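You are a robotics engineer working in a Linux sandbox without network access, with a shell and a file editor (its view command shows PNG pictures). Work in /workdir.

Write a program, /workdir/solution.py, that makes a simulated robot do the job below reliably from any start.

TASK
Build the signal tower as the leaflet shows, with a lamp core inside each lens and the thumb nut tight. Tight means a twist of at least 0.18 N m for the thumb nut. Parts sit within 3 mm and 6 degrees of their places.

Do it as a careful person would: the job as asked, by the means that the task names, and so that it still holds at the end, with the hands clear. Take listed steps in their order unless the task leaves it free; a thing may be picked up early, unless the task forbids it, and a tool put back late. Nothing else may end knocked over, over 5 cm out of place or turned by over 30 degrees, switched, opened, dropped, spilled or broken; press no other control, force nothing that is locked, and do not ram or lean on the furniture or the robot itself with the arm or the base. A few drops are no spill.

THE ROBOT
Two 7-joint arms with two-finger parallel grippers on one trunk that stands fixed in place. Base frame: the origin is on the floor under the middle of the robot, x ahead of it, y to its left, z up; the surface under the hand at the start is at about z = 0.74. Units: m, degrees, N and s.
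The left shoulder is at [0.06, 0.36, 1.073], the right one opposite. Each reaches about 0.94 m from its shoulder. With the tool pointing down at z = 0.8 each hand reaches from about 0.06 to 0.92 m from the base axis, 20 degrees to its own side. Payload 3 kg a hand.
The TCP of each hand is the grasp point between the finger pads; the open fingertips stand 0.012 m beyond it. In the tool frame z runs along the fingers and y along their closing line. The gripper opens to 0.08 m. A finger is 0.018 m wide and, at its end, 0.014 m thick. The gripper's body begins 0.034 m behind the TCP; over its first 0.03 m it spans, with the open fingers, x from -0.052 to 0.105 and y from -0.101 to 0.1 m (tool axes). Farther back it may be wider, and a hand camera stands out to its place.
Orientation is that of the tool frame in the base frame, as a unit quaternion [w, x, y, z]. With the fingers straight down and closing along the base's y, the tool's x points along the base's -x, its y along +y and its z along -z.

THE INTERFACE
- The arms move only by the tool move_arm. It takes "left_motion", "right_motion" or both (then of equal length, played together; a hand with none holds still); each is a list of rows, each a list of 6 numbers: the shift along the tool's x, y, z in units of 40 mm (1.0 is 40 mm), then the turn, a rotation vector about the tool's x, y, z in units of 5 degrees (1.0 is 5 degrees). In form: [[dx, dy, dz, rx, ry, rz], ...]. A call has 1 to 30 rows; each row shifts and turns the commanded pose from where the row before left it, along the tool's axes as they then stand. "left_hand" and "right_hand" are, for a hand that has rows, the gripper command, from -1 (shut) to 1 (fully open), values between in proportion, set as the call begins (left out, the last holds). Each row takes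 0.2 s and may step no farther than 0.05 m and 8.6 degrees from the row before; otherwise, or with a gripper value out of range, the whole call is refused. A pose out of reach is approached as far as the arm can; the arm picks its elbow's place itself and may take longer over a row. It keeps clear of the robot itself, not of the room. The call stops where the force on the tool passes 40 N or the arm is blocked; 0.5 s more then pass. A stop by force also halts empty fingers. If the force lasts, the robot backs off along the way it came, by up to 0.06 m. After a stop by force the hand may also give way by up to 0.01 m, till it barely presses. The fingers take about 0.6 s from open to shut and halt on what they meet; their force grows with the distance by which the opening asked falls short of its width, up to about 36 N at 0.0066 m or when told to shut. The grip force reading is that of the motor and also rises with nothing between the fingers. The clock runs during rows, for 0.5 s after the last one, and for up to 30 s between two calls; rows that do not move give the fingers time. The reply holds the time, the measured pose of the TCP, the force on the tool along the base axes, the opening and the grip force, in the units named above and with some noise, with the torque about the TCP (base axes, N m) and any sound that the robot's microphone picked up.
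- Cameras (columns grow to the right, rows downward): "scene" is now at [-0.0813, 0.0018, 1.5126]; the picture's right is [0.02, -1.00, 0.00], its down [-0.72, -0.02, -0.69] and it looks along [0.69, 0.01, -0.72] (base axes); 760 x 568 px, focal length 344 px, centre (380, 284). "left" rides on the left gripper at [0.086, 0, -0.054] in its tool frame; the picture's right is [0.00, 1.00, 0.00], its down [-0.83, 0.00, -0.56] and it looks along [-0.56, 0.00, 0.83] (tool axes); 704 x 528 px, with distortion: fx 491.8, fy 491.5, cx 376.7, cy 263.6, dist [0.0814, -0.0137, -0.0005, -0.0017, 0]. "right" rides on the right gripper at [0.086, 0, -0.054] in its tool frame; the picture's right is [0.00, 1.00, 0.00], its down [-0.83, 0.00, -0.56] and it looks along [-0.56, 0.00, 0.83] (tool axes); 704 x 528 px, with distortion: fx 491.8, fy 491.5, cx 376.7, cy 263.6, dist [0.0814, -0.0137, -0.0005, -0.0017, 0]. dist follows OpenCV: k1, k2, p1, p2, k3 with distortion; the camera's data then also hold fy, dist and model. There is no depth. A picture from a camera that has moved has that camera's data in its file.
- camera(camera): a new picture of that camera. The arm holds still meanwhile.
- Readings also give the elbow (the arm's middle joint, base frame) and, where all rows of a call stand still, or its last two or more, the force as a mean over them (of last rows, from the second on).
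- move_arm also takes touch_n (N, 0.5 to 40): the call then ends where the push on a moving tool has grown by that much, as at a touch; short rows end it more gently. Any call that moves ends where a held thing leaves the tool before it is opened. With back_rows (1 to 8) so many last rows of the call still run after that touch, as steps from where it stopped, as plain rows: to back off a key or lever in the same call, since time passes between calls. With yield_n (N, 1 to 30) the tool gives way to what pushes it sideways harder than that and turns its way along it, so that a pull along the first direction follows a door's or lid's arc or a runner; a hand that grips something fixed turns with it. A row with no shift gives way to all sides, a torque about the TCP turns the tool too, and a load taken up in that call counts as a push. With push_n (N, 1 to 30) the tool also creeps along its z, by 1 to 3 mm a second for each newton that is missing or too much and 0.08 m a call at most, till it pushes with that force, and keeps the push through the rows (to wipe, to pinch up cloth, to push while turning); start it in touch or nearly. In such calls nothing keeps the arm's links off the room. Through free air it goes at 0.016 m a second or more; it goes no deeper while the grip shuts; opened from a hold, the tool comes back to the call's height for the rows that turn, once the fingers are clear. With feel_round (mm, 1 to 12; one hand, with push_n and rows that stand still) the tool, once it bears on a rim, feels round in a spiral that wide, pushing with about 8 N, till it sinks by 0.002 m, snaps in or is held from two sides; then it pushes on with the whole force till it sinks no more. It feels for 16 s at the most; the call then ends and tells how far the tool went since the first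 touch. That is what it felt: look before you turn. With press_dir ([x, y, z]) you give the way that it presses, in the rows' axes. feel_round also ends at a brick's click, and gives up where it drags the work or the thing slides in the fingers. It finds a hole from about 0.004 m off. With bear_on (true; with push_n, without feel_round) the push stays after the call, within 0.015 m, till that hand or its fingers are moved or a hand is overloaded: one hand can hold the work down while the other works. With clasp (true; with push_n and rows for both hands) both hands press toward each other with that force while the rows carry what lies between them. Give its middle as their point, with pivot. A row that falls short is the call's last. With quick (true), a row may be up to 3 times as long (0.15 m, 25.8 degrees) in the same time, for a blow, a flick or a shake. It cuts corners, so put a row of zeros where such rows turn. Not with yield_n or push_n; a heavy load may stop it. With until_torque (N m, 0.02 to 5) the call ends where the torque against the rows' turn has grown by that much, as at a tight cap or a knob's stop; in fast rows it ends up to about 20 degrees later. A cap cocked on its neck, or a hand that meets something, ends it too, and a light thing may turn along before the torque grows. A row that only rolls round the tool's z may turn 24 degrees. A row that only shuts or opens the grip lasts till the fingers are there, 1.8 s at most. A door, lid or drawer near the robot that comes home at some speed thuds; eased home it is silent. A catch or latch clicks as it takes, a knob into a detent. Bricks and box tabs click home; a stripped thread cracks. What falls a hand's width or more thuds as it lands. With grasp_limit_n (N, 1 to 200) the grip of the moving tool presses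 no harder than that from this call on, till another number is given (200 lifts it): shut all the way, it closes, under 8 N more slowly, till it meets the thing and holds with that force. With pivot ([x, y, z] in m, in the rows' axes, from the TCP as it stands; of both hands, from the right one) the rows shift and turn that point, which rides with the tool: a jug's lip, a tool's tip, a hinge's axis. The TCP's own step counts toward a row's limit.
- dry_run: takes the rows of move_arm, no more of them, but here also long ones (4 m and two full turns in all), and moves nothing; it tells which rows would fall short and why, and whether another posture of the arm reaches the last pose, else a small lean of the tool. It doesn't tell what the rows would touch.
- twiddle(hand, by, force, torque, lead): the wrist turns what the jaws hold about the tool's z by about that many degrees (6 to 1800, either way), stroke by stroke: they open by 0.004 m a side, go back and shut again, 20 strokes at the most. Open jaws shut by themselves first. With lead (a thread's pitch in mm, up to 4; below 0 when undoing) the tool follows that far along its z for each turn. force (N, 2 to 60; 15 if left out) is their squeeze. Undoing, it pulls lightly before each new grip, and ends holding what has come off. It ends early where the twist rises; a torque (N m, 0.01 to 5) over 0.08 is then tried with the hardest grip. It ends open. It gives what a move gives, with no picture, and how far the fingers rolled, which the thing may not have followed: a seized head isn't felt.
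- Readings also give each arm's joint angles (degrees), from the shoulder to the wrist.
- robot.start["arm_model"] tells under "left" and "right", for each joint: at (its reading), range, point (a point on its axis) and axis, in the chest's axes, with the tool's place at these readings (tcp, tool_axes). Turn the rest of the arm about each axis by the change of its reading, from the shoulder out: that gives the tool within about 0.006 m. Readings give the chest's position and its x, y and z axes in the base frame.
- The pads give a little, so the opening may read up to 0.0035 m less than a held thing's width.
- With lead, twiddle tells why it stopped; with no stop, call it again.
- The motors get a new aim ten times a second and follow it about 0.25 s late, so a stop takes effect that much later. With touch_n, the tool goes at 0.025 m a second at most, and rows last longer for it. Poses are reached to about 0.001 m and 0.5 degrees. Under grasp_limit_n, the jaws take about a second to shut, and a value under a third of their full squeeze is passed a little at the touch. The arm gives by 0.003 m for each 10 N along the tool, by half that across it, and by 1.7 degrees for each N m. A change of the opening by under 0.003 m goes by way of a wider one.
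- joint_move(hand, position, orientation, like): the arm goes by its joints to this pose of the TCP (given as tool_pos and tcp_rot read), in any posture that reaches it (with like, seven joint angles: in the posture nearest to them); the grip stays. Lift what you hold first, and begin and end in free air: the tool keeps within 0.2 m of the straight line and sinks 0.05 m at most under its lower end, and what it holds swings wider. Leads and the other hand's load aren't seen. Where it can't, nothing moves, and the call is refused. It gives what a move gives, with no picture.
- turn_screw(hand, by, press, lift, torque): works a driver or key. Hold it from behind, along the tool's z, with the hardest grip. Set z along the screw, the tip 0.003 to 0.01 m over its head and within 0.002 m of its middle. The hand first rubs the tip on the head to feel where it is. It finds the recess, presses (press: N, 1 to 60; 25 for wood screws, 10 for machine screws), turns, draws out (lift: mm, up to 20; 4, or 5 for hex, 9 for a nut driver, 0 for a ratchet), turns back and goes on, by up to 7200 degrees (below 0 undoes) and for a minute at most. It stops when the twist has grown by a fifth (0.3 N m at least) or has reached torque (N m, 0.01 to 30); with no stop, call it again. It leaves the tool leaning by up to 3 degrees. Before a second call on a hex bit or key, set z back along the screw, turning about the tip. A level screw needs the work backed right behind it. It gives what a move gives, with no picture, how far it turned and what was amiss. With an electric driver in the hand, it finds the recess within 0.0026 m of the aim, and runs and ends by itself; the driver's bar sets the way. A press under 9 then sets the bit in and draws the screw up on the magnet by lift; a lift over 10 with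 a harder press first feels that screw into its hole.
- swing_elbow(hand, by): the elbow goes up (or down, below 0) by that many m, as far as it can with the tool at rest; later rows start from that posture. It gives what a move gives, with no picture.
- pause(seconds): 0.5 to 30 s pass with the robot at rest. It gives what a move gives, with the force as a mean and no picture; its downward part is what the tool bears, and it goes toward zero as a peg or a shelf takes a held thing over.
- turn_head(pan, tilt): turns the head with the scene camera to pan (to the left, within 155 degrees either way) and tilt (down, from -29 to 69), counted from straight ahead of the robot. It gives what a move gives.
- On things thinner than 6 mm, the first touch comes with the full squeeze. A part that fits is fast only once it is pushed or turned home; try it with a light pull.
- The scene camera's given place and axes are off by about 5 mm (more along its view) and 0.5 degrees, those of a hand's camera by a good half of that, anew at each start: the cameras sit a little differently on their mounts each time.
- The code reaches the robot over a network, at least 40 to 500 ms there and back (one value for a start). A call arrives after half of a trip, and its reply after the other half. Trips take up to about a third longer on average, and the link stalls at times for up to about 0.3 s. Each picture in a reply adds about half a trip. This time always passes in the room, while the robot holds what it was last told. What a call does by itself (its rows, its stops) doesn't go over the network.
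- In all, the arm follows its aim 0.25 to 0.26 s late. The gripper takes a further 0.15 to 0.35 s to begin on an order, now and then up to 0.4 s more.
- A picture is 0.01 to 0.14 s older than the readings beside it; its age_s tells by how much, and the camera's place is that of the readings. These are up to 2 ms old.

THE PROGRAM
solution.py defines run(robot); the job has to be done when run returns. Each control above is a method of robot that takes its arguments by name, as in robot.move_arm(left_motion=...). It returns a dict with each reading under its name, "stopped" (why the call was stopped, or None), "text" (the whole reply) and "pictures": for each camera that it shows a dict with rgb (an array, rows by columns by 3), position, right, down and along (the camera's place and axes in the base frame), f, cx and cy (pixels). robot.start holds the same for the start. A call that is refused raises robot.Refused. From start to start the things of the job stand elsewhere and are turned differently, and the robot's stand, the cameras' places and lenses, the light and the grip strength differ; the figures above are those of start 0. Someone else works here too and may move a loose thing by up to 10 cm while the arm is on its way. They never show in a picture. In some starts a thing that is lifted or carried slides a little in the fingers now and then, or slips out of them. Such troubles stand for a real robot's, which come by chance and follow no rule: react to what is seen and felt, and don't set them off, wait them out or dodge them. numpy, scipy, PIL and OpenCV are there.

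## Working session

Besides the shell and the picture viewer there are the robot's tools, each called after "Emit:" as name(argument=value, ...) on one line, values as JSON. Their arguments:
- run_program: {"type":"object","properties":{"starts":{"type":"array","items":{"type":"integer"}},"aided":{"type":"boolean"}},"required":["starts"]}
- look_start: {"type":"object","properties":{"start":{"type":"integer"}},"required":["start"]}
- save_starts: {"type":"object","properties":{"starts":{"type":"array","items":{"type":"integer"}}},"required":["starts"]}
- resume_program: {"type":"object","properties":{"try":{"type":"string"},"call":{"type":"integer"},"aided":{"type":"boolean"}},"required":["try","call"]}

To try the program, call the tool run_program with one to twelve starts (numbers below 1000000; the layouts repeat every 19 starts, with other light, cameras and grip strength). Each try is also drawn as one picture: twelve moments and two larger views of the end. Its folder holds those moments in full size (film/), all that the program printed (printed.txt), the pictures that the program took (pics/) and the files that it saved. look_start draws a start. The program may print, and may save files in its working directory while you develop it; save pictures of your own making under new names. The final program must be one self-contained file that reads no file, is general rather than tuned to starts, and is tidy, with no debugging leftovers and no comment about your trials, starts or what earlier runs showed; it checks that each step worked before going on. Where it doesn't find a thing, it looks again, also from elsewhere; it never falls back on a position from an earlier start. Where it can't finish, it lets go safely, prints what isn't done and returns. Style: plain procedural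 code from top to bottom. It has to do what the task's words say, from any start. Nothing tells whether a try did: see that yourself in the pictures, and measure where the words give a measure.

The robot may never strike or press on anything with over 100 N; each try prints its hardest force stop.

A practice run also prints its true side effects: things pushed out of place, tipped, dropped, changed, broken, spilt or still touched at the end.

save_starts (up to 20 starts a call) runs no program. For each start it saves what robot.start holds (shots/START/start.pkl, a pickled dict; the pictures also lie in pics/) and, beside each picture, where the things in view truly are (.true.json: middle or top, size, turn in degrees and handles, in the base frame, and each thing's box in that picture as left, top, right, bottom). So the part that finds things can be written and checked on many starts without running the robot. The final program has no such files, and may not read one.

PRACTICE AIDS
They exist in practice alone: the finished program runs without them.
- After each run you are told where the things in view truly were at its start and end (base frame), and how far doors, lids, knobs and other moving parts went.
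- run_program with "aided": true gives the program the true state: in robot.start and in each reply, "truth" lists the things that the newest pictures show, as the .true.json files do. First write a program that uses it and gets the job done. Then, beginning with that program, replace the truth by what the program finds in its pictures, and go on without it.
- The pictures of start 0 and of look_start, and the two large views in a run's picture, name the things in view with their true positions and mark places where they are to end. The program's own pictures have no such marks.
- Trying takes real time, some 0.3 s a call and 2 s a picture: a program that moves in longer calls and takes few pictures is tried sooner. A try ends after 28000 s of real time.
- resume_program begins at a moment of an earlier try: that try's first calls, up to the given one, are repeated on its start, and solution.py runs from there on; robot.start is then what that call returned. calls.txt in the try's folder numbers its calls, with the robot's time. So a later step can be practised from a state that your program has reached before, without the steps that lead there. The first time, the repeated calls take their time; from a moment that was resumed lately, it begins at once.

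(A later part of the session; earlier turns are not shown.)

```bash
cd /workdir && cat src/10_head.py src/20_vision.py
```

```text
"""Builds the signal tower: threads the parts on the rod in the leaflet's order and tightens the nut.

All parts are round, so each is found and measured by fitting its drawn outline to the edges in
the hand cameras' pictures. Lengths are in metres and angles in degrees, unless marked otherwise.
"""
from itertools import product

import cv2
import numpy as np
from scipy.ndimage import binary_erosion, distance_transform_edt, gaussian_filter1d, maximum_filter
from scipy.spatial import cKDTree
from scipy.spatial.transform import Rotation

MM = 0.001
UP = np.array([0.0, 0.0, 1.0])
HANDS = ("left", "right")

# The hand camera on its mount, in the tool frame (columns: right, down, along).
CAMERA_AT = np.array([0.0862, 0.0, -0.0542])
CAMERA_AXES = np.array([[0.0, -0.82693, -0.56231], [1.0, 0.0, 0.0], [0.0, -0.56231, 0.82693]])
TABLE_BLUE = np.array([103.0, 125.0, 146.0])

# Shapes in mm, as circles (radius, height over the underside): those that make the outline, those that show
# on top, those whose near half shows, and those that show from under. The face is a flat ring (inner, outer, height).
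LENS = {"outline": [(24.9, 0), (24.9, 30)], "marks": [(22.2, 30)], "creases": [], "under": [(22.2, 0)],
        "face": (22, 25, 30)}
SHAPES = {
    "lamp core": {"colour": "white", "outline": [(11, 0), (11, 22.7)], "marks": [(3.55, 22.2)],
                  "creases": [(11, 22.5)], "under": [(3.55, 0.5)], "face": (5, 10, 23)},
    "green lens": {"colour": "green", **LENS},
    "orange lens": {"colour": "amber", **LENS},
    "red lens": {"colour": "red", **LENS},
    "divider disc": {"colour": "black", "outline": [(25.5, 3.3), (25.5, 10.8), (19.8, 14)], "marks": [(4.6, 14)],
                     "creases": [(21.3, 11.3)], "under": [(4.6, 0)], "face": (6, 24, 12)},
    "buzzer": {"colour": "grey", "outline": [(25, 3), (25, 24.1), (24.5, 24.6)], "marks": [(3.6, 24.6)],
               "creases": [(25, 24.1)], "under": [(3.6, 0)], "face": (6, 24, 25)},
    "top cover": {"colour": "black", "outline": [(25, 0), (25, 9), (11, 14)], "marks": [(3.6, 14)],
                  "creases": [(25, 9)], "under": [(3.6, 0)], "face": (6, 24, 10)},
    "thumb nut": {"colour": "amber", "outline": [(9, 0), (12.6, 4.7), (12.6, 15.8)], "marks": [(4.1, 15.8)],
                  "creases": [(12.6, 15.7)], "under": [(9, 0)], "face": (5, 12, 16)},
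    "base": {"colour": "black", "outline": [(44.85, 0), (44.85, 5), (43.9, 6), (25, 35.5)], "marks": [],
             "creases": [], "under": [], "face": (8, 43, 7)},
}
ONE_WAY_UP = ("buzzer", "top cover", "thumb nut")
DISCS = ("divider disc", "top cover")
ROD = [(2.9, 40), (2.9, 188.8), (2.2, 189.8)]
THREAD = [(2.9, 172), (2.9, 188.8), (2.2, 189.8)]

ROD_TOP = 0.190
LEAFLET = (0.145, 0.42, 0.287)  # depth of its foot, width, height
LEAFLET_SLOPE = 2.75
TABLE_Z = 0.74
CELL = 0.004  # of the table's map

# The leaflet's steps: the part, and the height of its underside over the table when it is home.
STEPS = [("lamp core", 0.038), ("green lens", 0.035), ("divider disc", 0.0618),
         ("lamp core", 0.0758), ("orange lens", 0.0728), ("divider disc", 0.0997),
         ("lamp core", 0.1137), ("red lens", 0.1107), ("buzzer", 0.1376),
         ("top cover", 0.1624), ("thumb nut", 0.1763)]

# With the tool leaning this far, the rod passes in front of the hand, so a lens is taken to its seat.
LENS_LEAN = 62
RIGHTING_LEAN = -28  # a fallen part is gripped at this lean and set down at a much higher one
GRIP_FORCE = 20.0
SURE = 0.72  # the score of a part that is clearly recognised
EASY = 220  # the cost of a plan that leaves room to spare
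TIGHT = 0.18
NUT_TORQUE = 0.27


class Trouble(Exception):
    """A step could not be done."""


# ---------------------------------------------------------------- pictures

def turn(axis, degrees):
    cos, sin = np.cos(np.radians(degrees)), np.sin(np.radians(degrees))
    return np.array({"x": [[1, 0, 0], [0, cos, -sin], [0, sin, cos]], "y": [[cos, 0, sin], [0, 1, 0], [-sin, 0, cos]],
                     "z": [[cos, -sin, 0], [sin, cos, 0], [0, 0, 1]]}[axis])


def wrapped(degrees):
    return (degrees + 180) % 360 - 180


def upright(place):
    return np.array(place, float), np.eye(3)


def size_of(name):
    """A part's width and height."""
    return np.max(SHAPES[name]["outline"], axis=0) * [2 * MM, MM]


def new_part(name, place, score=1.0, tilt=0, heading=0.0):
    """A loose part over a place on the table. A tilt of 90 lays it down with its top toward heading."""
    return {"name": name, "place": place, "scores": {name: score}, "tilt": tilt, "heading": heading, "known": True}


def resting_pose(part):
    """The middle of a loose part's underside, and its axes."""
    (width, height), axes = size_of(part["name"]), turn("z", part["heading"]) @ turn("y", part["tilt"])
    return part["place"] + UP * (width if part["tilt"] == 90 else height) / 2 - axes[:, 2] * height / 2, axes


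def colour_masks(rgb):
    """One mask for each colour of the job, from a picture that is balanced on the table."""
    hsv = cv2.cvtColor(cv2.GaussianBlur(rgb, (0, 0), 0.8), cv2.COLOR_RGB2HSV)
    hue, sat, val = hsv[..., 0], hsv[..., 1], hsv[..., 2]
    blue = (hue > 185) & (hue < 240)
    masks = {"table": blue & (sat > 0.17) & (sat < 0.55) & (val > 62),
             "green": (hue > 90) & (hue < 175) & (sat > 0.35),
             "amber": (hue > 16) & (hue < 62) & (sat > 0.38),
             "red": ((hue > 325) | (hue < 14)) & (sat > 0.35),
             "white": (sat < 0.17) & (val > 135),
             "grey": (sat < 0.15) & (val > 80) & (val < 175),
             "black": ((sat < 0.17) & (val < 105)) | ((sat < 0.4) & (val < 55))}
    return {name: mask.astype(np.float32) for name, mask in masks.items()}


def remount(view, mount):
    """The view as it is with the camera shifted and turned on its mount."""
    at, axes = view["given"]
    return {**view, "at": at + axes @ mount[:3], "axes": axes @ Rotation.from_rotvec(mount[3:]).as_matrix()}


def make_view(picture, mount):
    rgb = picture["rgb"].astype(np.float32)
    blue = (rgb[..., 2] > 1.15 * rgb[..., 0]) & (rgb[..., 2] > 1.04 * rgb[..., 1]) & (rgb[..., 2] > 60)
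    if blue.mean() > 0.03:
        rgb *= (TABLE_BLUE / np.median(rgb[blue], axis=0)).astype(np.float32)
    at = np.array(picture["position"], float)
    axes = Rotation.from_matrix(np.array([picture["right"], picture["down"], picture["along"]]).T).as_matrix()
    tool_axes = axes @ CAMERA_AXES.T
    view = {"rgb": rgb, "masks": colour_masks(rgb), "given": (at, axes),
            "tool": (at - tool_axes @ CAMERA_AT, tool_axes),
            "focal": np.array([picture["f"], picture.get("fy", picture["f"])]),
            "centre": np.array([picture["cx"], picture["cy"]]), "dist": picture.get("dist", np.zeros(5))}
    return remount(view, mount)


def project(view, points):
    local = (points - view["at"]) @ view["axes"]
    depth = np.maximum(local[..., 2], 1e-3)
    x, y = np.clip(local[..., 0] / depth, -1.5, 1.5), np.clip(local[..., 1] / depth, -1.5, 1.5)
    k1, k2, p1, p2, k3 = view["dist"]
    r2 = x * x + y * y
    gain = 1 + r2 * (k1 + r2 * (k2 + r2 * k3))
    bent = np.stack([x * gain + 2 * p1 * x * y + p2 * (r2 + 2 * x * x),
                     y * gain + p1 * (r2 + 2 * y * y) + 2 * p2 * x * y], axis=-1)
    return bent * view["focal"] + view["centre"]


def sample(image, pixels):
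    """The image at a 2-d array of pixel places; zero outside."""
    pixels = pixels.astype(np.float32)
    return cv2.remap(image, pixels[..., 0], pixels[..., 1], cv2.INTER_LINEAR)


def in_picture(view, pixels, margin=4):
    size = np.array(view["rgb"].shape[1::-1])
    return np.all((pixels > margin) & (pixels < size - 1 - margin), axis=-1)


# ---------------------------------------------------------------- fitting shapes to edges

def circle(radius, height, count):
    angle = np.arange(count) * 2 * np.pi / count
    return np.stack([radius * np.cos(angle), radius * np.sin(angle), np.full(count, height)], axis=1) * MM


def normals_of(start, end):
    step = end - start
    return np.stack([step[:, 1], -step[:, 0]], axis=1) / np.maximum(np.linalg.norm(step, axis=1), 1e-9)[:, None]


def outline_points(view, circles, pose, count=72):
    """Points of a round body that lie on its outline in the picture, and the outward normals there."""
    points = np.concatenate([circle(radius, height, 96) for radius, height in circles])
    pixels = project(view, pose[0] + points @ pose[1].T)
    hull = cv2.convexHull(pixels.astype(np.float32), clockwise=False, returnPoints=False).ravel()
    after = np.roll(hull, -1)
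    ends = np.concatenate([[0], np.cumsum(np.linalg.norm(pixels[after] - pixels[hull], axis=1))])
    where = np.interp((np.arange(count) + 0.5) * ends[-1] / count, ends, np.arange(len(ends)))
    side = np.minimum(where.astype(int), len(hull) - 1)
    share = (where - side)[:, None]
    first, second = hull[side], after[side]
    return points[first] * (1 - share) + points[second] * share, normals_of(pixels[first], pixels[second])


def covered(view, pixels, circles, pose):
    """Which pixels lie on a round body or close beside it."""
    points, normals = outline_points(view, circles, pose)
    limits = np.sum(project(view, pose[0] + points @ pose[1].T) * normals, axis=1)
    return np.all(pixels @ normals.T < limits + 4, axis=-1)


def mark_points(view, points, pose):
    """The points of a circle, and its normals in the picture."""
    pixels = project(view, pose[0] + points @ pose[1].T)
    return points, normals_of(np.roll(pixels, 1, axis=0), np.roll(pixels, -1, axis=0))


def find_edges(view, pixels, normals, reach, colour=None):
    """The best edge along each normal within reach pixels, and its strength.

    With a colour, edges that have it on the inside and not on the outside are preferred."""
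    steps = np.arange(-np.ceil(reach) - 3, np.ceil(reach) + 3.01, 0.5)
    lines = pixels[:, None] + steps[None, :, None] * normals[:, None]
    slope = 2 * np.linalg.norm(gaussian_filter1d(sample(view["rgb"], lines), 1.5, axis=1, order=1), axis=2)
    merit = np.sqrt(slope) * np.exp(-0.5 * (steps / reach) ** 2) * in_picture(view, lines)
    if colour:
        member = sample(view["masks"][colour], lines)
        merit *= (0.4 + np.roll(member, 5, axis=1)) * (1.4 - np.roll(member, -5, axis=1))
    merit *= (slope >= np.roll(slope, 1, axis=1)) & (slope >= np.roll(slope, -1, axis=1))
    rows, best = np.arange(len(pixels)), merit[:, 6:-6].argmax(axis=1) + 6
    before, peak, after = (slope[rows, best + shift] for shift in (-1, 0, 1))
    offset = steps[best] + np.clip(0.25 * (before - after) / np.minimum(before - 2 * peak + after, -1e-6), -0.5, 0.5)
    return pixels + offset[:, None] * normals, peak * (merit[rows, best] > 0)


def match(view, pose, points, normals, reach, colour=None):
    """Pairs points of a body with edges in the picture."""
    edges, strength = find_edges(view, project(view, pose[0] + points @ pose[1].T), normals, reach, colour)
    return {"points": points, "normals": normals, "edges": edges, "weight": np.clip((strength - 1.5) / 4, 0, 1)}


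def misfit(view, pose, pairs):
    pixels = project(view, pose[0] + pairs["points"] @ pose[1].T)
    return np.sum((pixels - pairs["edges"]) * pairs["normals"], axis=1)


def agreement(view, pose, pairs, within=1.2):
    """The share of the points in the picture that lie on a clear edge."""
    shown = in_picture(view, project(view, pose[0] + pairs["points"] @ pose[1].T))
    good = (np.abs(misfit(view, pose, pairs)) < within) & (pairs["weight"] > 0.3) & shown
    return good.sum() / max(shown.sum(), 0.6 * len(shown))


def solve(errors_at, weights, values, scale):
    """One robust least-squares step for values that are counted in units of their prior spread."""
    errors = errors_at(values)
    slopes = np.stack([(errors_at(values + nudge) - errors) / 0.01 for nudge in np.eye(len(values)) * 0.01], axis=1)
    step = np.zeros(len(values))
    for _ in range(8):
        weighted = slopes.T * (weights / (1 + ((errors + slopes @ step) / scale) ** 2))
        step = -np.linalg.solve(weighted @ slopes + np.eye(len(values)), weighted @ errors + values)
    return values + step


def shifted(pose, change):
    return pose[0] + change[:3], Rotation.from_rotvec(change[3:6]).as_matrix() @ pose[1]


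def match_shape(view, shape, pose, reach):
    if (view["at"] - pose[0]) @ pose[1][:, 2] < 0:
        shape = {**shape, "marks": shape["under"], "creases": []}
    pairs = [match(view, pose, *outline_points(view, shape["outline"], pose), reach, shape["colour"])]
    for radius, height in shape["marks"]:
        points = circle(radius, height, 48 if radius > 10 else 20)
        pairs.append(match(view, pose, *mark_points(view, points, pose), min(reach, 5)))
    for radius, height in shape["creases"]:
        points, normals = mark_points(view, circle(radius, height, 60), pose)
        near = np.argsort(points @ pose[1].T @ (pose[0] - view["at"]))[:18]
        pairs.append(match(view, pose, points[near], normals[near], min(reach, 3)))
    for radius, height in shape.get("bore", []):
        points, normals = mark_points(view, circle(radius, height, 60), pose)
        far = np.argsort(points @ pose[1].T @ (view["at"] - pose[0]))[:24]
        pairs.append(match(view, pose, points[far], normals[far], reach))
    return pairs


def fit_shape(views, shape, pose, freedom, reach):
    """Fits a part's pose (middle of its underside, axes) to the views, starting within reach (m).

    Each row of freedom is one way in which the pose may change (shift, turn in radians), as long
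    as it is likely to. Returns the pose and a score from 0 to 1 for how well it then agrees."""
    values = np.zeros(len(freedom))
    pixels = reach * views[0]["focal"][0] / np.linalg.norm(pose[0] - views[0]["at"])
    for window in np.geomspace(max(pixels, 3.0), 1.5, 3 if pixels < 6 else 5):
        now = shifted(pose, values @ freedom)
        found = [(view, pairs) for view in views for pairs in match_shape(view, shape, now, window)]
        weights = np.concatenate([pairs["weight"] for _, pairs in found])

        def errors_at(x):
            trial = shifted(pose, x @ freedom)
            return np.concatenate([misfit(view, trial, pairs) for view, pairs in found])
        values = solve(errors_at, weights, values, max(0.5, window / 4))
    now = shifted(pose, values @ freedom)
    scores = [[agreement(view, now, pairs) for pairs in match_shape(view, shape, now, 2.5)] for view in views]
    return now, float(np.mean([np.average(shares, weights=[0.65, 0.25, 0.1][:len(shares)]) for shares in scores]))


def freedom_of(flat, height=0.0, tilt=0.0):
    return np.diag([flat, flat, height, np.radians(tilt), np.radians(tilt), 0.0])[[flat > 0] * 2 + [height > 0]
                                                                                  + [tilt > 0] * 2 + [False]]


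# ---------------------------------------------------------------- finding parts on the table

def flat_grid(low, high, step, height):
    x, y = np.meshgrid(np.arange(low[0], high[0], step), np.arange(low[1], high[1], step), indexing="ij")
    return np.stack([x, y, np.full_like(x, height)], axis=-1)


def ring_kernel(inner, outer):
    steps = np.arange(-np.ceil(outer), np.ceil(outer) + 1)
    distance = np.hypot(*np.meshgrid(steps, steps))
    kernel = np.clip(outer + 0.5 - distance, 0, 1) * np.clip(distance - inner + 0.5, 0, 1)
    return (kernel / kernel.sum()).astype(np.float32)


def colour_contrast(view, name, pose):
    """How much of the part's top has its colour, and how much of the band round its outline has."""
    shape = SHAPES[name]
    inner, outer, height = shape["face"]
    mask = view["masks"][shape["colour"]]
    face = np.concatenate([circle(radius, height, 24) for radius in np.linspace(inner, outer, 4)[1:3]])
    band, _ = outline_points(view, [(radius + 4, level) for radius, level in shape["outline"]], pose)
    return [float(sample(mask, project(view, pose[0] + points @ pose[1].T)[None]).mean()) for points in (face, band)]


def detect(view, name, table_z, low, high):
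    """Upright parts of one kind between the corners low and high, as (score, place), best first."""
    shape, step = SHAPES[name], 2.5
    inner, outer, height = shape["face"]
    grid = flat_grid(np.array(low) - 0.06, np.array(high) + 0.06, step * MM, table_z + height * MM)
    pixels = project(view, grid)
    own, table = sample(view["masks"][shape["colour"]], pixels), sample(view["masks"]["table"], pixels)
    around = ring_kernel((outer + 4) / step, (outer + 12) / step)
    fill = cv2.filter2D(own, -1, ring_kernel(inner / step, outer / step))
    merit = (fill - 0.7 * cv2.filter2D(own, -1, around)) * (cv2.filter2D(table, -1, around) > 0.2)
    inside = np.all((grid[..., :2] >= low) & (grid[..., :2] <= high), axis=-1)
    peaks = np.argwhere((merit == maximum_filter(merit, int(outer / step) + 3)) & (merit > 0.4) & inside)
    found = []
    for row, column in sorted(peaks, key=lambda peak: -merit[tuple(peak)])[:8]:
        start = np.array([*grid[row, column, :2], table_z])
        if colour_contrast(view, name, upright(start))[1] > 0.6:
            continue
        pose, score = fit_shape([view], shape, upright(start), freedom_of(0.01, 0.002), 0.005)
        face, band = colour_contrast(view, name, pose)
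        score *= min(1.0, face / 0.8) * min(1.0, 1.3 - band)
        if score > 0.45 and all(np.linalg.norm(pose[0] - place) > 0.012 for _, place in found):
            found.append((score, pose[0]))
    return sorted(found, key=lambda item: -item[0])


def patches(views, name, table_z, low, high):
    """The middles of lone patches of a part's colour and roughly its size, however it lies."""
    (width, height), step = size_of(name), 0.002
    grid = flat_grid(low, high, step, table_z + min(width, height) / 2)
    pixels = [project(view, grid) for view in views]
    shown = np.maximum(1, np.sum([in_picture(view, at) for view, at in zip(views, pixels)], axis=0))
    own, table = (sum(sample(view["masks"][colour], at) for view, at in zip(views, pixels)) / shown
                  for colour in (SHAPES[name]["colour"], "table"))
    table = cv2.filter2D(table, -1, ring_kernel(width / step, 1.3 * width / step))
    mask = cv2.morphologyEx((own > 0.45).astype(np.uint8), cv2.MORPH_CLOSE, np.ones((3, 3)))
    _, _, stats, middles = cv2.connectedComponentsWithStats(mask)
    return [np.append(grid[row, column, :2], table_z)
            for area, (column, row) in zip(stats[1:, cv2.CC_STAT_AREA] * step ** 2, middles[1:].round().astype(int))
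            if 0.3 * width * height < area < 2.5 * width ** 2 and table[row, column] > 0.4]


def fit_resting(views, name, place):
    """The part of this kind near a place, upright, on its head or on its side, whichever fits the views best."""
    ways = [(0, 0)] + [(180, 0)] * (name in ONE_WAY_UP)
    ways += [(90, heading) for heading in range(0, 360 if name in ONE_WAY_UP else 180, 30) if name not in DISCS]
    freedom, found = np.diag([0.01, 0.01, 0.0005, 0, 0, 0.3])[[0, 1, 2, 5]], []
    for tilt, heading in ways:
        start = resting_pose(new_part(name, place, 0, tilt, heading))
        (at, axes), score = fit_shape(views, SHAPES[name], start, freedom[:3 + (tilt == 90)], 0.008)
        middle = np.append((at + axes[:, 2] * size_of(name)[1] / 2)[:2], place[2])
        found.append(new_part(name, middle, score, tilt, np.degrees(np.arctan2(axes[1, 2], axes[0, 2]))))
    trace(None, "resting " + name, {"fits": sorted([(round(p["scores"][name], 2), p["tilt"], int(p["heading"])) for p in found])[::-1][:5]})  #D
    return max(found, key=lambda part: part["scores"][name])
```

```bash
cd /workdir && cat src/30_arm.py
```

```text
# ---------------------------------------------------------------- the arm's shape and room to move

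def tool_axes(heading, lean, roll=0):
    """The tool with its camera toward heading. A lean tips the fingers that way, a roll tips them sideways."""
    return turn("z", heading) @ turn("y", -lean) @ turn("x", roll + 180)


def lean_of(axes):
    return np.degrees(np.arcsin(axes[2, 0]))


def forward(job, hand, joints):
    """The tool's place and axes for these joint angles, and each joint's point and axis."""
    model = job["arm_model"][hand]
    points, axes = np.array(model["point"]) + job["chest"], np.array(model["axis"])
    turns = Rotation.from_rotvec(axes * np.radians(joints - model["at"])[:, None]).as_matrix()
    rotation, shift = np.eye(3), np.zeros(3)
    for index, joint in enumerate(turns):
        pivot = rotation @ points[index] + shift
        axes[index] = rotation @ axes[index]
        rotation = rotation @ joint
        shift = pivot - rotation @ points[index]
        points[index] = pivot
    return rotation @ (model["tcp"] + job["chest"]) + shift, rotation @ np.array(model["tool_axes"]).T, points, axes


def inverse(job, hand, place, axes, joints, keep_swing=False):
    """The joint angles with which the arm gets to a pose from the given ones, or None."""
    moving, stride = ([1, 1, 0, 1, 1, 1, 1], 25) if keep_swing else (1, 10)
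    for _ in range(16):
        at, now, points, lines = forward(job, hand, joints)
        error = np.concatenate([place - at, 0.3 * Rotation.from_matrix(axes @ now.T).as_rotvec()])
        if np.linalg.norm(error) < 0.002:
            return joints
        slopes = np.vstack([np.cross(lines, at - points).T, 0.3 * lines.T]) * moving
        step = np.degrees(slopes.T @ np.linalg.solve(slopes @ slopes.T + 3e-4 * np.eye(6), error))
        joints = joints + step * min(1.0, stride / np.abs(step).max())
    return None


def shoulder_of(job, hand):
    return job["chest"] + job["arm_model"][hand]["point"][0]


def other_hand(hand):
    return HANDS[hand == "left"]


def nearer_hand(job, place):
    return min(HANDS, key=lambda hand: np.linalg.norm(shoulder_of(job, hand) - place))


def bearing(job, hand, place):
    offset = place - shoulder_of(job, hand)
    return np.degrees(np.arctan2(offset[1], offset[0]))


def in_reach(job, hand, place, axes):
    return np.linalg.norm(place - 0.23 * axes[:, 2] - shoulder_of(job, hand)) < 0.81


def usable(job, hand, joints):
    """Whether joint angles lie well inside their ranges, with the elbow and the wrist bent."""
    low, high = np.array(job["arm_model"][hand]["range"], float).T
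    low[[3, 5]] = 24, 0
    return joints is not None and np.all((joints > low + 14) & (joints < high - 14))


def posture(job, hand, place, axes, swing=0):
    """Usable joint angles for a pose, with the elbow swung out by this much, or None."""
    if not in_reach(job, hand, place, axes):
        return None
    model = job["arm_model"][hand]
    joints = np.array([bearing(job, hand, place) * model["axis"][0][2], 35, 0, 100, 0, 45, 0])
    _, plain, _, lines = forward(job, hand, joints)
    tip = Rotation.align_vectors([plain[:, 2]], [axes[:, 2]])[0].as_matrix()
    joints[6] = np.degrees(Rotation.from_matrix(tip @ axes @ plain.T).as_rotvec() @ lines[6])
    joints[[0, 2]] += -0.8 * swing, swing
    joints = inverse(job, hand, place, axes, joints, keep_swing=True)
    if joints is not None:
        joints[6] = wrapped(joints[6] - np.mean(model["range"][6])) + np.mean(model["range"][6])
    return joints if usable(job, hand, joints) else None


def strain(joints):
    """How awkward a posture is: the arm stretched, the wrist straight or a joint near its end."""
    return (2 * max(0, 60 - joints[3]) + 1.5 * max(0, 45 - joints[5]) + 0.5 * max(0, abs(joints[4]) - 70)
            + max(0, abs(joints[6] + 45) - 120))


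def hand_boxes(opening):
    """The gripper in its own frame, in mm and for y >= 0, as boxes (middle, half size): fingertip first."""
    side = opening / MM / 2
    return np.array([[0, side + 7, 1, 9, 7, 11], [0, side + 17, -22, 11, 10, 12], [0, 0, -70, 21, 101, 36],
                     [-38, 0, -65, 14, 17, 20], [90, 0, -65, 18, 15, 17], [55, 0, -82, 30, 8, 15],
                     [0, 40, -125, 45, 50, 20]])


def hand_clearance(cloud, place, axes, opening):
    """The least distance between the obstacle points and the gripper, up to 0.05 m."""
    local = (cloud - place) @ axes / MM
    local[:, 1] = np.abs(local[:, 1])
    least = 50.0
    for box in hand_boxes(opening):
        excess = np.abs(local - box[:3]) - box[3:]
        excess = excess[excess.max(axis=1) < least]
        distances = np.linalg.norm(np.maximum(excess, 0), axis=1) + np.minimum(excess.max(axis=1), 0)
        least = distances.min(initial=least)
    return least * MM


def bar_distance(points, start, end, radius):
    line = end - start
    share = np.clip((points - start) @ line / (line @ line), 0, 1)
    return np.linalg.norm(points - start - share[:, None] * line, axis=1) - radius


def arm_clearance(job, hand, cloud, joints):
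    """The least distance between the obstacle points and the wrist or the forearm, up to 0.05 m."""
    place, axes, points, lines = forward(job, hand, joints)
    wrist, inward = points[4], lines[5] * (-1 if hand == "left" else 1)
    forearm = wrist + 0.22 * lines[4] * np.sign((points[3] - wrist) @ lines[4])
    bars = [(place - 0.15 * axes[:, 2], place - 0.25 * axes[:, 2], 0.048),
            (wrist - 0.022 * inward, place - 0.207 * axes[:, 2], 0.05),
            (wrist - 0.015 * inward, wrist + 0.085 * inward, 0.052),
            (wrist + 0.08 * inward, forearm + 0.02 * inward, 0.047), (forearm, points[3], 0.06)]
    return min(bar_distance(cloud[::3], *bar).min(initial=0.05) for bar in bars)


def crowding(room):
    return 300 * max(0.0, 1 - room / 0.025) ** 2


def stance(job, hand, cloud, place, axes):
    """How awkward it is to come straight down to a pose (infinite where the arm can't), and the elbow's swing."""
    best = np.inf, 0
    for swing in 0, 30, -30, 60, -60:
        high = posture(job, hand, np.append(place[:2], safe_level(job)), axes, swing)
        low = None if high is None else inverse(job, hand, place, axes, high)
        if low is None and swing == 0:
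            break
        room = arm_clearance(job, hand, cloud, low) if usable(job, hand, low) else 0
        if room > 0.009:
            best = min(best, (max(strain(low), strain(high)) + crowding(room - 0.005) + 0.5 * abs(swing), swing))
        if room > 0.025:
            break
    return best


def body_points(place, width, height):
    """Points on the side and the top of an upright cylinder."""
    radius, levels = width / 2 / MM, np.linspace(0, height, int(height / 0.008) + 2) / MM
    rings = [circle(radius, level, max(4, int(radius))) for level in levels]
    return place + np.concatenate(rings + [circle(radius / 2, height / MM, 8)])


def part_points(part):
    width, height = size_of(part["name"])
    return body_points(part["place"], *((np.hypot(width, height), width) if part["tilt"] == 90 else (width, height)))


def leaflet_points(place, axes):
    """Points on the leaflet's face and on the sides of the wedge under it."""
    depth, width, height = LEAFLET
    level, side = np.meshgrid(np.arange(0, height, 0.0045), np.linspace(-width / 2, width / 2, 90))
    face = np.stack([level / LEAFLET_SLOPE, side, level], axis=-1).reshape(-1, 3)
    grid = np.stack(np.meshgrid(np.arange(0, depth, 0.006), [-width / 2, width / 2], np.arange(0.004, height, 0.006)), -1)
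    along, level = grid[..., 0], grid[..., 2]
    ends = grid[(level < LEAFLET_SLOPE * along) & ((along < height / LEAFLET_SLOPE) | (level < 0.005))]
    return place + np.concatenate([face, ends]) @ axes.T


def tower_sizes(job):
    """The widths and heights of the base's flange, the stack and the rod."""
    return (0.092, 0.01), (0.052, job["stack"]), (0.006, ROD_TOP)


def obstacles(job, but=None, tower=True):
    """Points on all that the arm must keep off, except one loose part."""
    clouds = [job["surroundings"]] + [leaflet_points(*pose) for pose in job["leaflet"]]
    if tower and job["tower"] is not None:
        clouds += [body_points(job["tower"], *size) for size in tower_sizes(job)]
    clouds += [part_points(part) for part in job["loose"] if part is not but]
    return np.concatenate(clouds)


def around(cloud, place, radius):
    return cloud[np.linalg.norm(cloud - place, axis=1) < radius]


# ---------------------------------------------------------------- moving

def command(job, control, **arguments):
    """Calls the robot, keeps its readings and notices when a held part is lost."""
    reply = job["now"] = getattr(job["robot"], control)(**arguments)
    trace(job, control, arguments)  #D
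    held = job["held"]
    if held and ("left the tool" in (reply["stopped"] or "")
                 or reply[held["hand"] + "_finger_gap"] < 0.5 * size_of(held["name"])[0]):
        job["held"] = None
        raise Trouble("the %s slipped out of the fingers" % held["name"])
    return reply


def look(job, hand):
    return make_view(job["robot"].camera(camera=hand)["pictures"][hand], job["mount"][hand])


def tool_pose(job, hand):
    w, x, y, z = job["now"][hand + "_tcp_rot"]
    return np.array(job["now"][hand + "_tool_pos"]), Rotation.from_quat([x, y, z, w]).as_matrix()


def reading_offset(job, hand, view):
    """What to add to a place measured in this view to get it in the terms of the tool's readings."""
    return tool_pose(job, hand)[0] - view["tool"][0]


def rows_between(start, end, step):
    rotation = Rotation.from_matrix(start[1].T @ end[1]).as_rotvec()
    count = int(max(np.linalg.norm(end[0] - start[0]) / step, np.degrees(np.linalg.norm(rotation)) / 8)) + 1
    rows = []
    for index in range(count):
        axes = start[1] @ Rotation.from_rotvec(rotation * index / count).as_matrix()
        shift = axes.T @ (end[0] - start[0]) / count
        rows.append(np.concatenate([shift / 0.04, np.degrees(rotation) / count / 5]).tolist())
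    return rows


def follow(job, hand, poses, step=0.04, opening=None, **options):
    """Moves the tool through the poses and lets it come to rest; returns whether nothing stopped it."""
    path = [tool_pose(job, hand)] + list(poses)
    rows = [row for start, end in zip(path, path[1:]) for row in rows_between(start, end, step)] + [[0.0] * 6]
    if opening is not None:
        options[hand + "_hand"] = float(np.clip(opening / 0.04 - 1, -1, 1))
    for first in range(0, len(rows), 30):
        if command(job, "move_arm", **{hand + "_motion": rows[first:first + 30]}, **options)["stopped"]:
            return False
    return True


def shift_by(job, hand, shift, **options):
    place, axes = tool_pose(job, hand)
    return follow(job, hand, [(place + shift, axes)], **options)


def settle(job, hand, place, axes, within=0.6 * MM, tries=4):
    """Closes in on a pose by the readings; returns the distance that is left."""
    for attempt in range(tries + 1):
        at, now = tool_pose(job, hand)
        left = np.linalg.norm((place - at) * [1, 1, 0.5])
        askew = np.degrees(Rotation.from_matrix(axes @ now.T).magnitude()) > 0.5
        if (left < within and not askew) or attempt == tries:
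            trace(job, "settled", {"tries": attempt, "left": (place - at) / MM})  #D
            return left
        if not follow(job, hand, [(at + (place - at) * (1.0 if left > 0.002 else 0.8), axes if askew else now)], 0.02):
            raise Trouble("the %s hand met something" % hand)


def set_grip(job, hand, opening, force=GRIP_FORCE):
    """Sets the opening (0 grips); returns the opening that the fingers reach."""
    job["held"] = None
    order = {hand + "_motion": [[0.0] * 6], hand + "_hand": float(np.clip(opening / 0.04 - 1, -1, 1))}
    return command(job, "move_arm", grasp_limit_n=force, **order)[hand + "_finger_gap"]


def safe_level(job):
    return job["table"] + ROD_TOP + 0.05


def crossing(job, hand, place, axes, level):
    """Poses at one height from over the tool to over a place, turning as the joints would."""
    at, now = tool_pose(job, hand)
    first = np.array(job["now"][hand + "_joint angles"])
    last = posture(job, hand, np.append(place[:2], level), axes)
    if last is None:
        last = posture(job, hand, place, axes)
    if last is None:
        raise Trouble("a pose is out of reach")
    shares = np.linspace(0, 1, int(np.abs(last - first).max() / 25) + 3)
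    poses = [(at, now)] + [forward(job, hand, first + (last - first) * share)[:2] for share in shares[1:-1]]
    return [(np.append(point[:2], level), turned) for point, turned in poses + [(place, axes)]]


def set_elbow(job, hand, cloud, place, axes):
    """Before going down to a pose, changes the arm's posture if the present one lacks room there."""
    joints = inverse(job, hand, place, axes, np.array(job["now"][hand + "_joint angles"]))
    if joints is not None and arm_clearance(job, hand, cloud, joints) > 0.022 and joints[5] > 20:
        return
    like = posture(job, hand, *tool_pose(job, hand), stance(job, hand, cloud, place, axes)[1])
    if like is not None and np.abs(like - job["now"][hand + "_joint angles"]).max() > 4:
        command(job, "joint_move", hand=hand, position=list(job["now"][hand + "_tool_pos"]),
                orientation=list(job["now"][hand + "_tcp_rot"]), like=like.tolist())


def travel(job, hand, place, axes, opening=None, deeper=0.0, alone=True, gently=False):
    """Goes up, across above the rod and down to a pose, from which the tool may then go deeper."""
    if alone and other_hand(hand) in job["out"]:
        park(job, other_hand(hand))
    job["out"].add(hand)
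    cloud, start = obstacles(job), tool_pose(job, hand)
    for level in max(safe_level(job), min(place[2], start[0][2])) + np.array([0.0, 0.04, 0.09]):
        path = crossing(job, hand, place, axes, level)
        if min(hand_clearance(cloud, *pose, 0.08) for pose in path) > 0.015:
            break
    rise = [path[0]] * 2 if start[0][2] < level - 0.002 else []
    over = np.append(place[:2], max(level, place[2])), axes
    arrived = follow(job, hand, rise + path[1:-1] + [over], opening=opening)
    if arrived and place[2] - deeper < job["table"] + ROD_TOP:
        set_elbow(job, hand, cloud, place - deeper * UP, axes)
    if arrived and place[2] < level - 0.002:
        arrived = follow(job, hand, [over, (place, axes)], **({"touch_n": 8} if gently else {}))
    if not arrived or np.linalg.norm(tool_pose(job, hand)[0] - place) > 0.012:
        raise Trouble("the %s arm did not get to where it should" % hand)


def parking_place(job, hand):
    return np.array([0.45, (0.46 if hand == "left" else -0.46) + 0.5 * job["tower"][1], job["table"] + 0.34])


def park(job, hand):
    travel(job, hand, parking_place(job, hand), tool_axes(180, 0), alone=False)
    job["out"].discard(hand)


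def clear_hands(job):
    for hand in sorted(job["out"]):
        park(job, hand)
```

```bash
cd /workdir && cat src/35_plan.py
```

```text
# ---------------------------------------------------------------- choosing how to hold a part

def opening_for(name, aside=0.0):
    return min(0.08, size_of(name)[0] + 0.018 + 2 * abs(aside))


def lowest_grip(name, lean, roll=0):
    """How low over the table the tool can get."""
    up, boxes = tool_axes(0, lean, abs(roll))[2], hand_boxes(opening_for(name))
    depths = boxes[:, 3:] @ np.abs(up) - boxes[:, :3] @ up
    return max(depths[0] + 2.5, depths[1:].max() + 4) * MM


def grip_height(name, lean, roll=0):
    """The tool's height that grips an upright part level with its top, or as low as the hand can get."""
    return max(min(size_of(name)[1], 0.024), lowest_grip(name, lean, roll))


def grip_pose(name, place, heading, lean, aside=0.0, roll=0):
    """The tool's pose for a grip. From aside, the shutting fingers draw the part to their middle."""
    offset = [-0.006 * (lean == LENS_LEAN), aside - 0.009 * np.sin(np.radians(roll)), grip_height(name, lean, roll)]
    return place + turn("z", heading) @ offset, tool_axes(heading, lean, roll)


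def has_failed(job, hand, place, axes):
    """Whether much the same pose has run into something before."""
    return any(hand == other and np.linalg.norm(place - at) < 0.015 and np.trace(axes.T @ turned) > 2.9
               for other, at, turned in job["failed"])


def crossing_cost(job, hand, place):
    """What it counts against a hand that a place lies near the other hand."""
    return 1000 * max(0.0, 0.3 - np.linalg.norm((parking_place(job, other_hand(hand)) - place)[:2]))


def best_grip(job, hand, name, place, lean, cloud, limit=np.inf, styles=((0.0, 0),)):
    """The best way to hold a part at a place with this lean, or None if each costs more than limit.

    Each style says how far aside of the part the tool is and by how much it is rolled."""
    options, near = [], around(cloud, place + 0.05 * UP, 0.19)
    easiest = bearing(job, hand, place) + (lean <= 20) * (135 if hand == "left" else 225)
    for heading, (aside, roll) in product(range(0, 360, 10), styles):
        cost = 0.1 * abs(wrapped(heading - easiest)) + 25 * (aside != 0) + 70 * (roll != 0) + crossing_cost(job, hand, place)
        pose = grip_pose(name, place, heading, lean, aside, roll)
        if cost < limit and in_reach(job, hand, *pose) and not has_failed(job, hand, *pose):
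            room = hand_clearance(near, *pose, opening_for(name, aside))
            if room > 0.004:
                options.append((cost + crowding(room), heading, aside, roll))
    best = None
    for cost, heading, aside, roll in sorted(options):
        pose = grip_pose(name, place, heading, lean, aside, roll)
        if cost < limit:
            cost += stance(job, hand, cloud, *pose)[0]
        if cost < limit:
            best, limit = {"cost": cost, "hand": hand, "name": name, "pose": pose, "heading": heading, "lean": lean,
                           "aside": aside, "roll": roll}, cost
    return best


def leans_for(name):
    """The leans at which a part can be put on the rod."""
    if name.endswith("lens"):
        return (LENS_LEAN,)
    return (0,) if name == "thumb nut" else (0, 15, -15, 30, 45)


def plan_direct(job, part, name):
    """The best way to take a part to the rod in one go, or None."""
    best, cloud, beside_rod = None, obstacles(job, but=part), obstacles(job, but=part, tower=False)
    seat = next(seat for kind, seat in STEPS[job["step"]:] if kind == name)
    goal = job["tower"] + UP * (seat if name.endswith("lens") else max(seat, ROD_TOP - 0.055))
    for lean, hand in product(leans_for(name), HANDS):
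        cost = (abs(lean) * 1.2 * (lean != LENS_LEAN) + 10 * (hand not in job["out"])
                + 40 * np.linalg.norm(part["place"] - shoulder_of(job, hand)))
        limit = (best["cost"] if best else np.inf) - cost
        grip = limit > 0 and best_grip(job, hand, name, part["place"], lean, cloud, limit)
        end = grip and best_grip(job, hand, name, goal, lean, beside_rod, limit - grip["cost"])
        if end:
            best = {**grip, "cost": cost + grip["cost"] + end["cost"], "part": part, "goal heading": end["heading"]}
    return best


def any_grip(job, part, name, limit=np.inf):
    """The best of all grips on a part, whether or not it serves at the rod, or None."""
    best, cloud, (width, height) = None, obstacles(job, but=part), size_of(name)
    spare = (0.08 - width) / 2 - 0.004
    for lean, hand in product((0, 10, -10, 20, -20, 30, -30, 45, LENS_LEAN), HANDS):
        cost = 80 + 0.6 * abs(lean)
        styles = [(aside, roll) for aside, roll in ((0.0, 0), (spare, 0), (-spare, 0), (0.0, 24), (0.0, -24))
                  if grip_height(name, lean, roll) < height + 0.005 and (width < 0.03 or not roll)]
        grip = best_grip(job, hand, name, part["place"], lean, cloud, limit - cost, styles)
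        if grip:
            limit = cost + grip["cost"]
            best = {**grip, "cost": limit, "part": part}
    return best


def free_spots(job, cloud):
    """Some roomy spots on the table near the tower, the best first."""
    spots, chosen = job["spots"][::13], []
    room = cKDTree(cloud[:, :2]).query(spots[:, :2])[0].clip(max=0.15)
    merit = room - 0.25 * np.linalg.norm(spots - (job["tower"] - [0.08, 0, 0]), axis=1)
    for _ in range(12):
        chosen.append(spots[merit.argmax()])
        merit[np.linalg.norm(spots - chosen[-1], axis=1) < 0.05] = -np.inf
    return chosen


def stack_height(step):
    return max([0.04] + [seat + size_of(name)[1] for name, seat in STEPS[:step]])


def last_step(name):
    return max(step for step, (kind, _) in enumerate(STEPS) if kind == name)


def at_its_turn(job, part, name):
    """The job as it will stand, at the latest, when this part is needed."""
    step = last_step(name)
    others = [other for other in job["loose"] if other is not part and last_step(other["name"]) > step]
    return {**job, "step": step, "stack": stack_height(step), "loose": others + [part], "leaflet": job["leaflet home"]}


def plan_detour(job, part, name, limit=np.inf):
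    """A way to move a part to a free spot from which it can later go to the rod in one go, or None."""
    grip = any_grip(job, part, name, limit)
    cloud = obstacles({**job, "leaflet": job["leaflet"] + job["leaflet home"]}, but=part)
    for spot in free_spots(job, cloud) if grip else []:
        moved = {**part, "place": spot}
        others = [other for other in job["loose"] if other is not part]
        end = best_grip(job, grip["hand"], name, spot, grip["lean"], cloud, EASY, [(0.0, grip["roll"] / 2)])
        onward = end and plan_direct(at_its_turn({**job, "loose": others}, moved, name), moved, name)
        if onward and onward["cost"] < EASY:
            return {**grip, "goal heading": end["heading"], "spot": spot}
    return None


def leaflet_push(job, shift):
    """The hand, and its first and last pose, to slide the leaflet to its left by shift; None if no hand can."""
    (place, axes), side, height = job["leaflet"][0], -np.sign(shift), 0.16
    touch = place + axes @ [height / LEAFLET_SLOPE - 0.005, side * (LEAFLET[1] / 2 + 0.0135), height]
    poses = [(touch + along * axes[:, 1], axes @ tool_axes(180, -30)) for along in (0.018 * side, shift)]
    cloud = obstacles({**job, "leaflet": []})
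    for hand in HANDS[::int(side)]:
        if all(hand_clearance(cloud, *pose, 0.0) > 0.01 and stance(job, hand, cloud, *pose)[0] < EASY for pose in poses):
            return hand, *poses
    return None


def plan_clearing(job, part, name, limit):
    """A plan to slide the leaflet away from a part that it hems in, or None."""
    for (place, axes), (home, _) in zip(job["leaflet"], job["leaflet home"]):
        along = (part["place"] - home) @ axes[:, 1]
        shift = -0.1 * np.sign(along) - (place - home) @ axes[:, 1]
        slid = {**job, "leaflet": [(place + shift * axes[:, 1], axes)]}
        blocked = under_leaflet(slid, job["surroundings"], -0.012).any() or any(
            under_leaflet(slid, other["place"], size_of(other["name"])[0] / 2 + 0.004) for other in job["loose"])
        if abs(along) > 0.12 and abs(shift) > 0.02 and not blocked and leaflet_push(job, shift) and leaflet_push(slid, -shift):
            grip = any_grip(slid, part, name, limit - 120)
            return grip and {**grip, "cost": grip["cost"] + 120, "slide": shift}
    return None


def cost_of(plan):
    return plan["cost"] if plan else np.inf


def plan_part(job, part, name):
    """The best of the direct way, a detour and making room first, or None."""
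    plan = plan_direct(job, part, name)
    if cost_of(plan) > EASY:
        plan = plan_detour(job, part, name, cost_of(plan) - 50) or plan
    if cost_of(plan) > EASY:
        plan = plan_clearing(job, part, name, cost_of(plan)) or plan
    return plan


def plan_ahead(job):
    """A plan for a part that is easier to get at now than it will be at its turn, or None."""
    for part in job["loose"]:
        name = part["name"]
        if not part["known"] or part["tilt"] or part.get("handy") or last_step(name) <= job["step"]:
            continue
        later = cost_of(plan_part(at_its_turn(job, part, name), part, name))
        part["handy"] = later < EASY
        if not part["handy"]:
            plan = plan_part(job, part, name) if name == STEPS[job["step"]][0] else plan_detour(job, part, name)
            if cost_of(plan) < later - 50:
                return plan
    return None


def candidates(job, name):
    """The upright loose parts that are most likely of this kind, and those that may be."""
    parts = [part for part in job["loose"]
             if part["scores"].get(name, 0) > max(part["scores"].values()) - 0.25 and not part["tilt"]]
    sure = [part["name"] == name and part["known"] for part in parts]
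    return [[part for part, flag in zip(parts, sure) if flag == wanted] for wanted in (True, False)]


def plan_for(job, parts, name):
    """The best plan to bring one of these parts nearer to the rod, or None."""
    direct = min((plan_direct(job, part, name) for part in parts), key=cost_of, default=None)
    if cost_of(direct) < EASY:
        return direct
    return min((plan_part(job, part, name) for part in parts), key=cost_of, default=None)


def pose_cost(job, hand, cloud, pose, opening):
    room = hand_clearance(around(cloud, pose[0], 0.22), *pose, opening) if in_reach(job, hand, *pose) else 0.0
    if room < 0.004 or has_failed(job, hand, *pose):
        return np.inf
    return crowding(room) + stance(job, hand, cloud, *pose)[0] + crossing_cost(job, hand, pose[0])


def fallen_grip(job, part, righting):
    """The best grip on a fallen part, or None. For righting it, the camera has to be toward its top."""
    name, cloud, best = part["name"], obstacles(job, but=part), None
    turns = range(0, 360, 20) if part["tilt"] == 180 else (0,) if righting and name in ONE_WAY_UP else (0, 180)
    for hand, angle, lean in product(HANDS, turns, (RIGHTING_LEAN,) if righting else (0, 15, -15, 30, 45)):
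        heading = part["heading"] + angle
        place, axes = grip_pose(name, part["place"], heading, lean)
        if part["tilt"] == 90:
            place = part["place"] + turn("z", heading) @ [0.008 * righting, 0, size_of(name)[0] / 2 + 0.0065]
        cost = pose_cost(job, hand, cloud, (place, axes), opening_for(name))
        if cost < cost_of(best):
            best = {"cost": cost, "hand": hand, "name": name, "pose": (place, axes), "heading": heading, "lean": lean,
                    "aside": 0.0, "roll": 0, "part": part, "angle": angle}
    return best


def plan_righting(job):
    """A plan to turn a fallen part toward upright, or else to move it to where that can be done, or None."""
    for part, righting in product([part for part in job["loose"] if part["tilt"]], (True, False)):
        name, grip, cloud = part["name"], fallen_grip(job, part, righting), obstacles(job, but=part)
        for spot, heading in product(free_spots(job, cloud) if grip else [], range(0, 360, 30)):
            lean, moved = grip["lean"], {**part, "place": spot, "heading": heading - grip["angle"]}
            if righting:
                lean = 78 if name in DISCS else 50
                moved.update(tilt=0 if name in DISCS else part["tilt"] - 90, heading=heading)
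            release = spot + UP * lowest_grip(name, lean), tool_axes(heading, lean)
            after = {**job, "loose": [moved if other is part else other for other in job["loose"]]}
            if pose_cost(job, grip["hand"], cloud, release, 0.08) < 80 and (
                    not moved["tilt"] or cost_of(fallen_grip(after, moved, True)) < 120):
                return {**grip, "release": release}
    return None
```

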